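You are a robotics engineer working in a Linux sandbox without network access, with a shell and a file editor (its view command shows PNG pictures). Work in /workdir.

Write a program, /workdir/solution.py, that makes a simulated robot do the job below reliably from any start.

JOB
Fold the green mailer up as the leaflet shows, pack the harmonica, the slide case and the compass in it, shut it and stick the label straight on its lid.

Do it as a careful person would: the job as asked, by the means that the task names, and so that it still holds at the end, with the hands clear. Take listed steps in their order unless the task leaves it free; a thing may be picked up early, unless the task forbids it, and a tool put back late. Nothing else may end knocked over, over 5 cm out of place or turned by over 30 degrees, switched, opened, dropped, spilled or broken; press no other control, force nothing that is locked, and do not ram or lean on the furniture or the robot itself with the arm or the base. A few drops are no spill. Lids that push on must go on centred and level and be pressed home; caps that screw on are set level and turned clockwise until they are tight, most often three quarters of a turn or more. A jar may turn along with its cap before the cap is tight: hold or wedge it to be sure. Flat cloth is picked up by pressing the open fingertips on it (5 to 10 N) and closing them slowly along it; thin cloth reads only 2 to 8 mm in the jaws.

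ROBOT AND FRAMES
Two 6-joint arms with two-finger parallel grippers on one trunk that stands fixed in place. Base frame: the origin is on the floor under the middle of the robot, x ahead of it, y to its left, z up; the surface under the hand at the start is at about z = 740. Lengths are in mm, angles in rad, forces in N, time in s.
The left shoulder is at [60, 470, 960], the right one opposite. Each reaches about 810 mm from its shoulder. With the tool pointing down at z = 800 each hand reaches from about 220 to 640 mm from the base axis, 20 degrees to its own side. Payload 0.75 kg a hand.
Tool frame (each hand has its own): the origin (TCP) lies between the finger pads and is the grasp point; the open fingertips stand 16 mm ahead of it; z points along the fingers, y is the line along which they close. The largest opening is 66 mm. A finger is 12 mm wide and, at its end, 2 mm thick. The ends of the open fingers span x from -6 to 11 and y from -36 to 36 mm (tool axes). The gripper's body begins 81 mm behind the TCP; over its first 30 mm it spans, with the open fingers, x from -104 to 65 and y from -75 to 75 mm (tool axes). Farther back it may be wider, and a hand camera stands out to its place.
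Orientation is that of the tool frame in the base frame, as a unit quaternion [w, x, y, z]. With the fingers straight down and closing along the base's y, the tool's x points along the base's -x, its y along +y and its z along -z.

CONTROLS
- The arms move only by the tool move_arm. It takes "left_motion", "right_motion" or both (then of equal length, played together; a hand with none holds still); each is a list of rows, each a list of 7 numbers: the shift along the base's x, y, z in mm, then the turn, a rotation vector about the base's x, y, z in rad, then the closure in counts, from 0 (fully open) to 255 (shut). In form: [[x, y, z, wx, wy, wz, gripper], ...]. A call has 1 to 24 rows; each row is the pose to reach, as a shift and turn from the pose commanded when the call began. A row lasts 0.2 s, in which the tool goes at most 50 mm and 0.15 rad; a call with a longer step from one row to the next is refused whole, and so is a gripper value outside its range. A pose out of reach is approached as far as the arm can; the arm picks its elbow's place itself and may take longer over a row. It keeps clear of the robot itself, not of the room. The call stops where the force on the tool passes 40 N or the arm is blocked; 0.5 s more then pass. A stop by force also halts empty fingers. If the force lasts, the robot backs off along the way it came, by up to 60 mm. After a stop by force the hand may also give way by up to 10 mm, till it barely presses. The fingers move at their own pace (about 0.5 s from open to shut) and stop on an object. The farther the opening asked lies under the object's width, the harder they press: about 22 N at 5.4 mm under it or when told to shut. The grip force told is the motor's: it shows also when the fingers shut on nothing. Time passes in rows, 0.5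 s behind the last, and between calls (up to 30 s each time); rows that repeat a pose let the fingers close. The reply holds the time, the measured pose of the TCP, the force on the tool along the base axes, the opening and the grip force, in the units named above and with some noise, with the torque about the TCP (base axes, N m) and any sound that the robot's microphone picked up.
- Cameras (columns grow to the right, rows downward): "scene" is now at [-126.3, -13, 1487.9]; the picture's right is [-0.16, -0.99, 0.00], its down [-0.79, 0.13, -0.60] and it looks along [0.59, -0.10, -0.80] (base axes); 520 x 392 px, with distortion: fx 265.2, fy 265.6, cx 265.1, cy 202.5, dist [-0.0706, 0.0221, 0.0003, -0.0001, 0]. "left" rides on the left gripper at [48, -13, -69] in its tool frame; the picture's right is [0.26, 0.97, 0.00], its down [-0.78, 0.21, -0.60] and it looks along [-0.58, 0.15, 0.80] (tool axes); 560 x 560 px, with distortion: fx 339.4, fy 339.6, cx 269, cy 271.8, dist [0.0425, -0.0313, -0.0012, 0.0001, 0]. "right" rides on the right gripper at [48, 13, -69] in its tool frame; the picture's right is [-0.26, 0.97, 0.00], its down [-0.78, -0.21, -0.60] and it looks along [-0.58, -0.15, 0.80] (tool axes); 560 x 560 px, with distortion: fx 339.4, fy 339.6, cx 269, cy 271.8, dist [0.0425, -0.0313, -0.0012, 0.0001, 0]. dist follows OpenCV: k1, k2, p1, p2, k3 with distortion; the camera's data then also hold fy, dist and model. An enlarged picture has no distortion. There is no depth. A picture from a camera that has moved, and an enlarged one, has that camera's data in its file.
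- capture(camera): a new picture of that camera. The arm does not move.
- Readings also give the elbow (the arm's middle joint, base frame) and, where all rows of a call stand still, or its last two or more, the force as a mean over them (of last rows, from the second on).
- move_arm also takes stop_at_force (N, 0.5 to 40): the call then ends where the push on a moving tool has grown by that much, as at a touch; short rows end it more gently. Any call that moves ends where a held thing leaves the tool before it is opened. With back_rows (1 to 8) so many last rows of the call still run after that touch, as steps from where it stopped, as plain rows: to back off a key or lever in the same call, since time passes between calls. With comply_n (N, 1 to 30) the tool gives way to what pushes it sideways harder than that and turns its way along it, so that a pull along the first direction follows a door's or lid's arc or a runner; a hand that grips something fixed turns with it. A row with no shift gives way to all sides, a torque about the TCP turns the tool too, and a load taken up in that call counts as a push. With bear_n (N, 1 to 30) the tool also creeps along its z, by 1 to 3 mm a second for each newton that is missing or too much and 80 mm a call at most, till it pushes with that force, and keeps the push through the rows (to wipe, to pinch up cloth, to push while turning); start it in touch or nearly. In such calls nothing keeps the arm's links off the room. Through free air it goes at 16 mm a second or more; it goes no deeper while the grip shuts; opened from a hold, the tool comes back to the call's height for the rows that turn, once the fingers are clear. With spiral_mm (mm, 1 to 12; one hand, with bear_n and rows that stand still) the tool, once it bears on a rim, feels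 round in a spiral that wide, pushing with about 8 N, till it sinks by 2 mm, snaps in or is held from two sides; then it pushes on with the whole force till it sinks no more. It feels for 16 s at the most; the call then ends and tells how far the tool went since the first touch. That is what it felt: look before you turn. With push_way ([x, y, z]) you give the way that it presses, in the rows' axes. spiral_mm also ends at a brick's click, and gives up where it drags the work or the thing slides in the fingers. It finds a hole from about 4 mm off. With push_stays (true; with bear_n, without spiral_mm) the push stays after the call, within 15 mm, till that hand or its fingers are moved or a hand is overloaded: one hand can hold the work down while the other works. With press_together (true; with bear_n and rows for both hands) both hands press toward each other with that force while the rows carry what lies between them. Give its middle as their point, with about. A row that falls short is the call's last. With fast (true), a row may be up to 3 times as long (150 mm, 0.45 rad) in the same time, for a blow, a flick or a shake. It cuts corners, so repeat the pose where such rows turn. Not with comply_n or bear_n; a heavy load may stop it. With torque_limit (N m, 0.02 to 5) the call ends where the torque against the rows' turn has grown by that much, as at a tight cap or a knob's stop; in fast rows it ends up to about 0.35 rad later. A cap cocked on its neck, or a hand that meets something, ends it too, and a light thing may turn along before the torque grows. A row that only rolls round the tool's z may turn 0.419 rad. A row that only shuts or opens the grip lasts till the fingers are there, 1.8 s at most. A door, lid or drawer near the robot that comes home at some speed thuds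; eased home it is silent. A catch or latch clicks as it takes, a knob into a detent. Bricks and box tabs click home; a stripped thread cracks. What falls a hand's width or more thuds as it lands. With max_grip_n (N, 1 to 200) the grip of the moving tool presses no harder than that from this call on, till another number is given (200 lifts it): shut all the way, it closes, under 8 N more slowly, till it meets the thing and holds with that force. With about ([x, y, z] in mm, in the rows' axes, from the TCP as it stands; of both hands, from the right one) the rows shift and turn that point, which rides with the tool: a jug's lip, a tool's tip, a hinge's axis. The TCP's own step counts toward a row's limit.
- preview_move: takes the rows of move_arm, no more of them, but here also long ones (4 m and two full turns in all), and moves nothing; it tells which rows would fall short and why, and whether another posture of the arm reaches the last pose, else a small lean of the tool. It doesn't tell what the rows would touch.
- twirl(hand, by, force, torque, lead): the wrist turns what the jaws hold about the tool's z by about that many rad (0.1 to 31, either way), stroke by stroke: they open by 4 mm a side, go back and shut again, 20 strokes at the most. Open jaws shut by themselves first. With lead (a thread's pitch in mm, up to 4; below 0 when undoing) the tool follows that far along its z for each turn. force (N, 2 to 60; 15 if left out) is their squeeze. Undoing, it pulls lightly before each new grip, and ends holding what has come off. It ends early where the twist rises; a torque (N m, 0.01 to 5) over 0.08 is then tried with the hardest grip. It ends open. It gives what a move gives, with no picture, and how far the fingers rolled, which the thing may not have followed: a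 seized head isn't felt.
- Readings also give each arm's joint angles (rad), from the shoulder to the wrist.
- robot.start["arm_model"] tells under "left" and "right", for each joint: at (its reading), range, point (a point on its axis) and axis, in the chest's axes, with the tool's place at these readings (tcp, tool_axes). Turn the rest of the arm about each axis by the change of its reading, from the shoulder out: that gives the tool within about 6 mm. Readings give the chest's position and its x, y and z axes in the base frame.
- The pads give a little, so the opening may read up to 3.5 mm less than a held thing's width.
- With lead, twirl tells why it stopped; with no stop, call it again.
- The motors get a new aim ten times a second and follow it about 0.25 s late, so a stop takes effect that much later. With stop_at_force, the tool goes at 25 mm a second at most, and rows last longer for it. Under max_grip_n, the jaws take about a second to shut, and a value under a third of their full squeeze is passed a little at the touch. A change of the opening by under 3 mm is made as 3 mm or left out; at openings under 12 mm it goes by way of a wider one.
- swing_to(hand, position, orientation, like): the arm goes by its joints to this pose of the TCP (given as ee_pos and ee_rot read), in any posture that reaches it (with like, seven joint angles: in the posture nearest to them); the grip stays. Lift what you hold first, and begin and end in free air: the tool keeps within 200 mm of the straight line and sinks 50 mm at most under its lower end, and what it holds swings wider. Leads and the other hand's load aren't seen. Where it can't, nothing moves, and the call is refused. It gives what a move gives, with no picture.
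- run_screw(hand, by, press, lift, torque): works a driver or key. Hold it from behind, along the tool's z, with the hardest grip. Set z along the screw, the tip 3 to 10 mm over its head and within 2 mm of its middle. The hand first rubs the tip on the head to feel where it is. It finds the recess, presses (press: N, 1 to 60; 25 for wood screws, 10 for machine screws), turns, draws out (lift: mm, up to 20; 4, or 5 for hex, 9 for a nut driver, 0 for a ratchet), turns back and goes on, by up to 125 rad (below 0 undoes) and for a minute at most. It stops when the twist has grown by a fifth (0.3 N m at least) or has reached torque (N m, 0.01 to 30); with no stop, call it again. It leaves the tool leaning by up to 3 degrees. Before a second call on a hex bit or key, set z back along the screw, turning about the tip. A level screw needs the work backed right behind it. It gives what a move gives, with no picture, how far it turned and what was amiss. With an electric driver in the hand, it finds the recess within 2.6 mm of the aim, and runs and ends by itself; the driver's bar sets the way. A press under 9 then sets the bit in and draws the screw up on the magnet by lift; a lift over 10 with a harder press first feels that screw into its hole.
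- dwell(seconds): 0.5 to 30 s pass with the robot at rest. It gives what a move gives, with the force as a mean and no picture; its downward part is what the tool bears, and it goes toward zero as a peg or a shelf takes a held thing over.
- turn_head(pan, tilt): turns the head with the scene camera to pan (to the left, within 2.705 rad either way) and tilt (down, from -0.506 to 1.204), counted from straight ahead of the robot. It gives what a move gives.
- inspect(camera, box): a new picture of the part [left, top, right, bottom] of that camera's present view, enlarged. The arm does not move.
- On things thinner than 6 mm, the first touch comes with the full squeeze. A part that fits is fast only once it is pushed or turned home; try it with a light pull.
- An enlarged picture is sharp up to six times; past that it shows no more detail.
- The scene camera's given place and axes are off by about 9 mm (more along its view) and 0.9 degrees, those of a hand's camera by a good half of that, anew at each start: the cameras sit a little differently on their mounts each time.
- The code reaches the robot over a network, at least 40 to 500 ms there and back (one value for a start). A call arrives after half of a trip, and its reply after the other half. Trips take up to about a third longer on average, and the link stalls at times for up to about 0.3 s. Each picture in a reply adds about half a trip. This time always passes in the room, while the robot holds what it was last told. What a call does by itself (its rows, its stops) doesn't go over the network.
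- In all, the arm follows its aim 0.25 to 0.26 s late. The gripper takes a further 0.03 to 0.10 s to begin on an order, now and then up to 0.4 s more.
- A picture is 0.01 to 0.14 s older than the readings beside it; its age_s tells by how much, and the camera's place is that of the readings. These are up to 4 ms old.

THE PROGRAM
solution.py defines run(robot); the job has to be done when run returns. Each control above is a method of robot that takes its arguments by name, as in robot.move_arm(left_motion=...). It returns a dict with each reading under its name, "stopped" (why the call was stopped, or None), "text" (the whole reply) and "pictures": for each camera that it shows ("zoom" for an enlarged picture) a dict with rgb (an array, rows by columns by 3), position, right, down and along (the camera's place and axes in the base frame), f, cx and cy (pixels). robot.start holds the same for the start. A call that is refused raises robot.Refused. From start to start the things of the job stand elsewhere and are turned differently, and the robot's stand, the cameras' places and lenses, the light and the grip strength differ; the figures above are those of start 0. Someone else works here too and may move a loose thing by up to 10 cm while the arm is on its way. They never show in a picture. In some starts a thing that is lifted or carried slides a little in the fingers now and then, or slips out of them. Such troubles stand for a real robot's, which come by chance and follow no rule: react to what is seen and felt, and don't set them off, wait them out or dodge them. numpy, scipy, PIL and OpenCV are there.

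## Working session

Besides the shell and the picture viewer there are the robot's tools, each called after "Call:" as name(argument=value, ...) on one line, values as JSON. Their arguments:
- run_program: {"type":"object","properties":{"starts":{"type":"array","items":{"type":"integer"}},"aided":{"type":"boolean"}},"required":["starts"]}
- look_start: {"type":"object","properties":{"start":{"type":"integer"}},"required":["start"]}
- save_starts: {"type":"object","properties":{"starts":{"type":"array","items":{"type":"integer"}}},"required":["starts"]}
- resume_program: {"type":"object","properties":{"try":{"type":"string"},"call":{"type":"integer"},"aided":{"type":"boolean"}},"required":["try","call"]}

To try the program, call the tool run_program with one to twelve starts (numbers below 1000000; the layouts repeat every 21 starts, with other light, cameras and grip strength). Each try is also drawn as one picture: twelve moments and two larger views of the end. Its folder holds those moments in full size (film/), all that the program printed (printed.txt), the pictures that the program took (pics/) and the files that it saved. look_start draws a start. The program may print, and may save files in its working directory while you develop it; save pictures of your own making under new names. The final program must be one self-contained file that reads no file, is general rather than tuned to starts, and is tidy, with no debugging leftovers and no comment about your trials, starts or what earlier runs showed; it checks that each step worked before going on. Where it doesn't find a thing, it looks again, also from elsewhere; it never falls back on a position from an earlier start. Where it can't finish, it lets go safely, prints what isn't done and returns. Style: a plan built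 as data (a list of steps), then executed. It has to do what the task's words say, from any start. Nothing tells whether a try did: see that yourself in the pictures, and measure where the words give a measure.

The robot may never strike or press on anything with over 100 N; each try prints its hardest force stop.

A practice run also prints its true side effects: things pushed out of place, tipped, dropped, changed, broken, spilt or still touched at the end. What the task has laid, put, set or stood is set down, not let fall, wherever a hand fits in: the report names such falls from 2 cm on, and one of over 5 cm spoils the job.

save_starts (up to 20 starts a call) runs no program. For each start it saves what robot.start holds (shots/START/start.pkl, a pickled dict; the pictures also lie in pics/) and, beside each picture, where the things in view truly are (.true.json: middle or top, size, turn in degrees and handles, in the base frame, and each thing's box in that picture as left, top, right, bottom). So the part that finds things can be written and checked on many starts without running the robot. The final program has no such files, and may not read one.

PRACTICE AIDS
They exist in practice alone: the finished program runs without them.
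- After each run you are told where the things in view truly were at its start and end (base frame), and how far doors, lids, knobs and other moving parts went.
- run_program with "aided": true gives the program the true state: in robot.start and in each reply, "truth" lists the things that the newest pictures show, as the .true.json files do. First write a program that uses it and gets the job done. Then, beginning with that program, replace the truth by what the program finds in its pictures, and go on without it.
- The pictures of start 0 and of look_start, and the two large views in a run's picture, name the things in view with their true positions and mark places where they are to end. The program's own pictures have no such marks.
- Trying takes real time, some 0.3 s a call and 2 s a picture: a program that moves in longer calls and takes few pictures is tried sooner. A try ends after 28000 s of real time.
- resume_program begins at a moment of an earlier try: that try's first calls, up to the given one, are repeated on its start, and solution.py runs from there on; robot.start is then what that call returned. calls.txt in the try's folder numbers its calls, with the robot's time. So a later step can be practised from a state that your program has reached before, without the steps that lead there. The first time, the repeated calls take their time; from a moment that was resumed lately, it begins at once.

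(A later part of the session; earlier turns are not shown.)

```bash
cd /workdir; cat dev/geo.py dev/core.py
```

```text
import numpy as np
from scipy.spatial.transform import Rotation as Ro
def rv(v): return Ro.from_rotvec(np.asarray(v,float)).as_matrix()
def logR(R): return Ro.from_matrix(R).as_rotvec()
def Rx(d): return rv([np.radians(d),0,0])
def Ry(d): return rv([0,np.radians(d),0])
def Rz(d): return rv([0,0,np.radians(d)])
def q2R(q): return Ro.from_quat([q[1],q[2],q[3],q[0]]).as_matrix()
def R2q(R):
    x=Ro.from_matrix(R).as_quat(); return [float(x[3]),float(x[0]),float(x[1]),float(x[2])]
def unit(v): v=np.asarray(v,float); return v/np.linalg.norm(v)
DOWN=np.diag([-1.,1,-1])
SH={'left':np.array([60,470,960.]),'right':np.array([60,-470,960.])}
LO=np.array([-3.05,-1.815,0.035,-3.05,-1.83,-3.05]);HI=np.array([3.05,1.2217,3.1,3.05,2.199,3.05])
def ik(hand,p,R):
    """joint angles (6) with wrist pitch>=0 and the flipped one, plus wrist distance"""
    s=-1 if hand=='left' else 1
    w=np.asarray(p,float)-200*R[:,2]-SH[hand]
    az=np.arctan2(w[1],w[0]); r=np.hypot(w[0],w[1]); d=np.linalg.norm(w)
    a,b=np.hypot(59.55,300),300.; off=np.arctan2(59.55,300)
    if d>a+b: return None,d
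    e=np.arccos((d*d-a*a-b*b)/(2*a*b))
    th=np.arctan2(r,w[2])-np.arctan2(b*np.sin(e),a+b*np.cos(e))
    q2=th-off; q3=e+off
    M=(rv([0,0,az])@rv([0,q2+q3,0])).T@R
    A,B,C=Ro.from_matrix(M).as_euler('ZYZ')
    wrap=lambda x:(x+np.pi)%(2*np.pi)-np.pi
    return [np.array([s*az,q2,q3,s*A,B,s*C]),np.array([s*az,q2,q3,s*wrap(A+np.pi),-B,s*wrap(C+np.pi)])],d
def tool(z,y):
    z=unit(z);y=np.asarray(y,float);y=unit(y-z*(y@z));return np.c_[np.cross(y,z),y,z]
def camR(p): 
    R=np.c_[p['right'],p['down'],p['along']]; u,s,vt=np.linalg.svd(R); return u@vt
def project(p,X):
    X=np.asarray(X,float); c=(X-np.asarray(p['position']))@camR(p)
    x,y=c[...,0]/c[...,2],c[...,1]/c[...,2]
    if 'dist' in p and p['dist'] is not None:
        k1,k2,p1,p2,k3=p['dist']; r=x*x+y*y; f=1+k1*r+k2*r*r+k3*r**3
        x,y=x*f+2*p1*x*y+p2*(r+2*x*x),y*f+p1*(r+2*y*y)+2*p2*x*y
    return np.stack([p['f']*x+p['cx'],p.get('fy',p['f'])*y+p['cy']],-1)
def load(f):
    import json,cv2
    p=json.load(open(f[:-4]+'.json')); p['rgb']=cv2.imread(f)[...,::-1].copy(); return p
def fk(hand,q,full=False):
    s=-1 if hand=='left' else 1
    R=np.eye(3);p=SH[hand].copy();P=[];A=[]
    for qi,ax,l in zip(q,([0,0,s],[0,1,0],[0,1,0],[0,0,s],[0,1,0],[0,0,s]),([0,0,0],[59.55,0,300],[0,0,200],[0,0,100],[0,0,104.7],[0,0,95])):
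        P.append(p);A.append(R@ax);R=R@rv(np.array(ax)*qi);p=p+R@l
    return (p,R,np.array(P),np.array(A)) if full else (p,R)
def grav(hand,q):
    """gravity torque per joint in N m (rough link masses)"""
    p,R,P,A=fk(hand,q,True)
    ms=[(1,.79,P[1]*.3+P[2]*.7),(2,.32,(P[2]+P[3])/2),(3,.41,P[3]*.5+P[4]*.5),(4,.115,P[4]*.5+P[5]*.5),(5,.85,P[5]+R@[-12,0,-5])]
    t=np.zeros(6)
    for j,m,c in ms:
        for i in range(j+1): t[i]+=A[i]@np.cross(c-P[i],[0,0,-9.81*m])/1000
    return t
from geo import *
from blank import *
import pickle,os,glob,copy,re
HANDS=('left','right'); SIDE={'left':1,'right':-1}
TIP=np.array([2.5,0,16.])
TABLE=740.
np.set_printoptions(precision=1,suppress=True,linewidth=200)
def lagmodel(h,q,s):
    g=grav(h,q)
    mid=np.array([0,.07+.145*g[1],.1*g[2],0,.05,0]); half=np.array([.13,.145*g[1]-.09,.55,.15,.25,.2])
    return np.radians(mid-half*s)
KJ=np.array([100,265,227,60,210,60.])
def give(h,q,F,at=TIP):
    p,R,P,A=fk(h,q,True); return np.cross(A,p+R@at-P)@np.asarray(F,float)/1000/KJ
def ik1(h,p,R,near=None):
    q,d=ik(h,p,R)
    if q is None: raise ValueError('%s out of reach %s %.0f'%(h,p,d))
    if near is None: return q[0]
    return min(q,key=lambda a:np.abs(a-near).sum())
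class Rig:
    def __init__(s,robot):
        s.robot=robot; s.log=[]; s.r=dict(robot.start); s.T={}
        s.off={h:np.zeros(6) for h in HANDS}; s.mount={h:np.zeros(6) for h in HANDS}
        s.cmd={h:s.read(h) for h in HANDS}
        s.qd={h:s.q(h) for h in HANDS}; s.dir={h:np.zeros(6) for h in HANDS}; s.trim={h:np.zeros(6) for h in HANDS}
        s.goal={h:s.tip(h) for h in HANDS}
        s.grip={h:int(round(255*(1-min(66,s.r[h+'_width'])/66))) for h in HANDS}
        s.F={h:np.zeros(3) for h in HANDS}
        s.n=0; s.note(robot.start,'start'); s.n=0
    # --- dev
    def note(s,r,tag):
        s.r={**s.r,**r}; s.n+=1
        for t in r.get('truth',[]) or []: s.T[t['name'].replace('green mailer ','')]={**t,'n':s.n}
        e={k:v for k,v in s.r.items() if k not in('arm_model',)}
        e['tag']=tag; e['cmd']=dict(s.cmd); e['goal']=dict(s.goal); e['n']=s.n; e['tip']={h:s.tip(h) for h in HANDS}
        e['pictures']={k:{a:b for a,b in v.items() if a!='rgb'} for k,v in r.get('pictures',{}).items()}; s.log.append(e)
        e['state']=copy.deepcopy({k:v for k,v in s.__dict__.items() if k not in('robot','log','r')})
        if tag=='move' or tag=='swing':
            extra=[l for l in r['text'].split('\n') if not l.startswith(('time','left_','right_','chest','head','left joints','right joints','stops so far'))]
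            if any(extra): print('  [%d]'%s.n,' | '.join(extra).replace('; the commanded pose is now the measured one','')[:250])
        return r
    def save(s): pickle.dump(s.log,open('log.pkl','wb'))
    def mark(s,name):
        st={k:v for k,v in s.__dict__.items() if k not in('robot','log')}
        st['r']={k:v for k,v in s.r.items() if k!='pictures'}
        pickle.dump(st,open('state_%s.pkl'%name,'wb')); print('MARK',name,'call',s.n)
    def restore(s,path):
        s.__dict__.update(pickle.load(open(path,'rb')))
    def resume(s,run,n):
        e=[e for e in pickle.load(open('/workdir/runs/%s/log.pkl'%run,'rb')) if e['n']==n][-1]
        s.__dict__.update(e['state']); s.r={**{k:v for k,v in e.items() if k!='state'},**s.robot.start}; s.log=[]
    def angles(s):
        ab={'front wall':'F','back wall':'B','left front ear':'lfe','right front ear':'rfe','left back ear':'lbe','right back ear':'rbe','left outer wall':'lo','left wall top':'lt','left inner wall':'li','right outer wall':'ro','right wall top':'rt','right inner wall':'ri','lid':'L','left lid wing':'lw','right lid wing':'rw'}
        t=s.T['green mailer']
        return 'box %d,%d,%d,%d/%d '%(*t['centre'],t['yaw'],t['tilt'])+' '.join('%s=%d'%(ab.get(k,k),round(t['now'])) for k,t in s.T.items() if 'now' in t and abs(t['now'])>=2 and t['n']==s.n and k not in getattr(s,'mute',()))
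    # --- readings
    def read(s,h): return np.array(s.r[h+'_ee_pos']),q2R(s.r[h+'_ee_rot'])
    def q(s,h): return np.delete(s.r[h+'_joint angles'],2)
    def true(s,h):
        q=s.q(h);p0,R0=fk(h,q);p1,R1=fk(h,q+s.off[h]);p,R=s.read(h)
        return p+p1-p0,R1
    def tip(s,h):
        p,R=s.true(h); return p+R@TIP,R
    def err(s,h): return s.tip(h)[0]-s.goal[h][0]
    # --- motion
    def swing(s,h,p,R,flip=False):
        p=np.array(p,float); q=ik(h,p-R@TIP,R)[0][int(flip)]-s.off[h]; d=np.sign(q-s.q(h))
        pc,Rc=fk(h,q-lagmodel(h,q,d))
        r=s.robot.swing_to(hand=h,position=[float(x) for x in pc],orientation=R2q(Rc),like=[float(x) for x in np.insert(q,2,0)])
        s.cmd[h]=(pc,Rc); s.qd[h]=q; s.dir[h]=d; s.goal[h]=(p,R); s.trim[h]=np.zeros(6); return s.note(r,'swing')
    def send(s,C,again=0,**kw):
        """C: hand -> list of commanded (p,R,grip)"""
        out={h:[] for h in C}; last={h:s.cmd[h] for h in C}
        for k in range(len(next(iter(C.values())))):
            m=max(max(np.linalg.norm(C[h][k][0]-last[h][0])/46,np.linalg.norm(logR(C[h][k][1]@last[h][1].T))/.125) for h in C); m=max(1,int(np.ceil(m)))
            for h in C:
                p,R,gr=C[h][k];p0,R0=last[h];d=logR(R@R0.T)
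                out[h]+=[(p0+(p-p0)*t,rv(d*t)@R0,gr) for t in np.arange(1,m+1)/m]; last[h]=(p,R)
        n=len(next(iter(out.values())));k=0
        while k<n:
            m=min(24,n-k)
            while any(np.linalg.norm(logR(w[1]@s.cmd[h][1].T))>1.3 for h in out for w in out[h][k:k+m]): m-=1
            a={h+'_motion':[[*map(float,w[0]-s.cmd[h][0]),*map(float,logR(w[1]@s.cmd[h][1].T)),int(w[2])] for w in P[k:k+m]] for h,P in out.items()}
            r=s.robot.move_arm(**a,**kw)
            for h,P in out.items(): s.cmd[h]=P[k+m-1][:2]; s.grip[h]=P[k+m-1][2]
            s.note(r,'move'); k+=m
            short=[h for h in out if h+' hand out of reach' in r['text']]
            if r['stopped']:
                row=int(re.search(r'row (\d+)',r['text']).group(1))
                rest={h:P[k-m+row-1:] for h,P in out.items()}
                for h in HANDS:
                    if h not in rest: rest[h]=[(*s.cmd[h],s.grip[h])]*(n-k+m-row+1)
                    s.cmd[h]=s.read(h)
                if 'left the tool' in r['stopped'] and again<6 and not getattr(s,'carry',0):
                    for h in out:
                        if '(%s hand)'%h in r['text']:
                            s.cmd[h]=rest[h][0][:2]
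                            s.note(s.robot.swing_to(hand=h,position=[float(x) for x in s.cmd[h][0]],orientation=R2q(s.cmd[h][1]),like=list(s.r[h+'_joint angles'])),'swing')
                    return s.send(rest,again+1,**kw)
                raise RuntimeError('stop')
            for h in short: s.cmd[h]=s.read(h)
            if short and 'short by 0.' not in r['text']: raise RuntimeError('short')
        return r
    def follow(s,paths,**kw):
        """paths: hand -> list of true tip poses (p,R[,grip]), one a row"""
        C={}
        for h,P in paths.items():
            C[h]=[]; gr=s.grip[h]
            for w in P:
                q=ik1(h,w[0]-w[1]@TIP,w[1],s.qd[h])-s.off[h]
                if len(w)>3: s.F[h]=np.array(w[3],float)
                q=q+give(h,q,s.F[h])
                s.dir[h]=np.clip(s.dir[h]+(q-s.qd[h])/np.radians(.08),-1,1); s.qd[h]=q; s.trim[h]*=.9
                if len(w)>2: gr=w[2]
                C[h].append((*fk(h,q-lagmodel(h,q,s.dir[h])+s.trim[h]),gr))
            s.goal[h]=(np.array(P[-1][0],float),P[-1][1])
        return s.send(C,**kw)
    def go(s,goals,v=30,w=0.11,hold=0,**kw):
        """goals: hand -> list of waypoints (p,R[,grip]); straight legs"""
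        goals={h:(g if isinstance(g,list) else [g]) for h,g in goals.items()}
        P={h:[] for h in goals}; cur={h:(*s.goal[h],s.grip[h],s.F[h]) for h in goals}
        for k in range(max(len(g) for g in goals.values())):
            G={h:g[min(k,len(g)-1)] for h,g in goals.items()}
            G={h:(np.array(g[0],float),g[1],g[2] if len(g)>2 and g[2] is not None else cur[h][2],np.array(g[3],float) if len(g)>3 else np.zeros(3)) for h,g in G.items()}
            n=max(1,*[int(np.ceil(max(np.linalg.norm(G[h][0]-cur[h][0])/v,np.linalg.norm(logR(G[h][1]@cur[h][1].T))/w,np.linalg.norm(G[h][3]-cur[h][3])/3)-1e-6)) for h in G])
            for h,g in G.items():
                p0,R0,g0,F0=cur[h]; d=logR(g[1]@R0.T)
                P[h]+=[(p0+(g[0]-p0)*t,rv(d*t)@R0,int(round(g0+(g[2]-g0)*t)),F0+(g[3]-F0)*t) for t in np.arange(1,n+1)/n]; cur[h]=g
        for h in P: P[h]+=[P[h][-1]]*hold
        return s.follow(P,**kw)
    def settle(s,hands,tol=1.0,tries=3):
        for _ in range(tries):
            C={}
            for h in hands:
                e=s.err(h)
                if np.linalg.norm(e)<tol: continue
                p,R,P,A=fk(h,s.q(h),True);J=np.cross(A,p+R@TIP-P).T[:,:3]
                dq=np.zeros(6);dq[:3]=-np.linalg.solve(J.T@J+np.eye(3)*400,J.T@e)
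                for j in range(3):
                    if abs(dq[j])*np.linalg.norm(J[:,j])<tol*.4: continue
                    new=np.sign(dq[j])
                    qc=s.q(h)[j]+dq[j]-lagmodel(h,s.qd[h],np.full(6,new))[j]
                    old=s.qd[h][j]-lagmodel(h,s.qd[h],s.dir[h])[j]+s.trim[h][j]
                    if s.dir[h][j]*new>.9: qc=old+dq[j]
                    s.dir[h][j]=new; s.trim[h][j]=qc-s.qd[h][j]+lagmodel(h,s.qd[h],s.dir[h])[j]
                C[h]=[(*fk(h,s.qd[h]-lagmodel(h,s.qd[h],s.dir[h])+s.trim[h]),s.grip[h])]
            if not C: break
            s.send(C)
    # --- cameras
    def cap(s,c): return s.fix(c,s.note(s.robot.capture(camera=c),'cap '+c)['pictures'][c])
    def zoom(s,c,box): return s.fix(c,s.note(s.robot.inspect(camera=c,box=[int(b) for b in box]),'zoom '+c)['pictures']['zoom'])
    def fix(s,c,p):
        if c=='scene': q=moved(p,s.scene_d,np.asarray(p['position'])) if hasattr(s,'scene_d') else p
        else: q=handcam(c,s.q(c),p,np.r_[s.off[c],s.mount[c]])
        s.log[-1]['cam']={k:v for k,v in q.items() if k!='rgb'}
        return q
    def look(s,X,half=170):
        u=project(s.scene0,X);r=half*s.scene0['f']/np.linalg.norm(X-s.scene0['position'])
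        return s.zoom('scene',[u[0]-r,u[1]-r*.75,u[0]+r,u[1]+r*.75])
def handcam(h,q,p,x):
    p0,R0=fk(h,q);p1,R1=fk(h,q+x[:6]);Rc=R0.T@camR(p);pc=R0.T@(p['position']-p0)
    o=dict(p);o['position']=p1+R1@(pc+x[9:12]);o['right'],o['down'],o['along']=(R1@rv(x[6:9])@Rc).T;return o
def find_blank(p):
    """coarse pose of the flat blank from a picture"""
    S=3.;gx,gy=np.meshgrid(np.arange(100,760,S),np.arange(-420,420,S),indexing='ij')
    u=project(p,np.stack([gx,gy,np.full(gx.shape,TABLE+3)],-1)).astype(np.float32)
    m=cv2.remap(greenmask(p['rgb']).astype(np.float32),u[...,0],u[...,1],cv2.INTER_LINEAR)
    best=(-1e9,)
    for yaw in np.radians(np.arange(-180,180,4)):
        k=np.zeros((201,201),np.float32);xy=B2W((0,0,yaw),POLY)[:,:2]/S+100
        cv2.fillPoly(k,[np.int32(xy[:,::-1].round())],1)
        sc=cv2.filter2D(m,-1,k,borderType=cv2.BORDER_CONSTANT);i=np.unravel_index(sc.argmax(),sc.shape)
        if sc[i]>best[0]: best=(sc[i],gx[i],gy[i],yaw,sc[i]/k.sum())
    return np.array(best[1:4]),best[4]
VIEWS=[(20,15,0,60,-80,330),(70,10,-50,0,-40,300),(80,35,40,60,-60,260),(45,0,70,40,-100,330),(90,25,-100,20,-120,260),(60,30,0,-20,-150,220),(30,20,-130,40,-120,300)]
def calibrate(g):
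    pose=g.box; data={h:[] for h in HANDS}
    for h in HANDS:
        sg=SIDE[h]
        for az,tilt,roll,ay,ax,dist in VIEWS:
            R=Rz(-sg*az)@Ry(-tilt)@Rz(sg*roll)@DOWN
            look=R@unit([-0.72,0.18*sg,0.66])*0+R@unit([-0.35,0.1*sg,0.93])
            aim=np.array([pose[0]+ay,pose[1]-sg*ax,TABLE]); p=aim-look*dist-R@[48,0,-69]+R@TIP
            p[0]=max(p[0],290)
            for k in range(30):
                q,d=ik(h,p-R@TIP,R)
                if q is not None and d<585: break
                p=p+unit((SH[h]-p)*[1,1,0])*10
            try: g.swing(h,p,R)
            except g.robot.Refused as e: print(e); continue
            raw=g.note(g.robot.capture(camera=h),'cap '+h)['pictures'][h]; c=g.fix(h,raw)
            f=fitcam(c,pose)
            if f is None or np.median(abs(f['res'][f['ok']]))>.6: print('bad view',h,az); continue
            ok=f['ok']&(abs(f['res'])<1.5)
            idx=np.nonzero(ok)[0]
            data[h].append((g.q(h),raw,PS[idx],f['tgt'][ok],f['n'][ok]))
            pose=solve_cal(g,data,pose)
        g.swing(h,[300,400*sg,1000],DOWN)
    g.box=pose
def solve_cal(g,data,pose):
    def res(x):
        r=[(x[:2]-g.box[:2])/20,[(x[2]-g.box[2])/.03]]
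        for i,h in enumerate(HANDS):
            y=x[3+12*i:15+12*i]
            r.append(y/np.r_[np.radians([.5,.5,.7,2.5,2.5,2.5]),[.008]*3,[3]*3])
            for q,raw,P,t,n in data[h]:
                e=((project(handcam(h,q,raw,y),B2W(x[:3],P))-t)*n).sum(1); r.append(e/1.0*np.sqrt(20/len(e)))
        return np.concatenate(r)
    x0=np.r_[pose,g.off['left'],g.mount['left'],g.off['right'],g.mount['right']]
    s=least_squares(res,x0,x_scale=np.r_[1,1,.003,([.003]*9+[1]*3)*2],max_nfev=8);x=s.x
    for i,h in enumerate(HANDS): g.off[h]=x[3+12*i:9+12*i];g.mount[h]=x[9+12*i:15+12*i]
    g.calcost=s.cost
    return x[:3]
def startup(g):
    g.swing('right',[300,-400,1000],DOWN); g.swing('left',[300,400,1000],DOWN)
    g.note(g.robot.turn_head(pan=0.0,tilt=0.95),'head')
    sc=g.cap('scene'); g.box,score=find_blank(sc); g.scene0={k:v for k,v in sc.items() if k!='rgb'}
    z=g.look(B2W(g.box,np.array([0,70.])),300)
    f=fitcam(z,g.box,prior=(.003,3)); 
    calibrate(g)
    f=fitcam(z,g.box,prior=(.02,10)); g.scene_d=f['d']; g.scene0=moved(g.scene0,f['d'],np.asarray(z['position']))
    tp=truepose(g.T)
    print('box',g.box[:2],np.degrees(g.box[2]).round(2),'true',tp[:2],np.degrees(tp[2]).round(2),'cost',round(g.calcost))
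    for h in HANDS: print(h,np.degrees(g.off[h]),np.degrees(g.mount[h][:3]),g.mount[h][3:])
def W(g,x,y,z=0):
    return B2W(g.box,np.array([x,y],float),TABLE+z)
def BR(g): return rv([0,0,g.box[2]])
def lean(g,h,az,tilt,yaxis):
    """tool whose body leans by tilt toward azimuth az (box frame, 0=+x, 90=+y); tool y nearest to azimuth yaxis"""
    a,t,y=np.radians([az,tilt,yaxis])
    z=-np.array([np.cos(a)*np.sin(t),np.sin(a)*np.sin(t),np.cos(t)])
    return BR(g)@tool(z,[np.cos(y),np.sin(y),0])

def B(g,P):
    return BR(g).T@(np.asarray(P)-[g.box[0],g.box[1],TABLE])
def sync(g):
    """dev: box pose from the truth, plus the calibration's frame shift"""
    T={k:v for k,v in g.T.items() if v['n']==g.n and 'pivot' in v and (k in('front wall','back wall') or 'outer' in k or abs(v['pivot'][2]-741.5)<1)}
    T['green mailer']=g.T['green mailer']
    t=truepose(T) if len(T)>3 else np.r_[g.T['green mailer']['centre'][:2],np.radians(g.T['green mailer']['yaw'])]
    g.box=t+g.shift
def rep(g,tag,hs=HANDS,at=None):
    print(tag,g.angles(),*['| %s %s f%s'%(h[0],B(g,g.tip(h)[0]+(0 if at is None else g.tip(h)[1]@at)),np.array(g.r[h+'_ft_force']).round().astype(int)) for h in hs])
```

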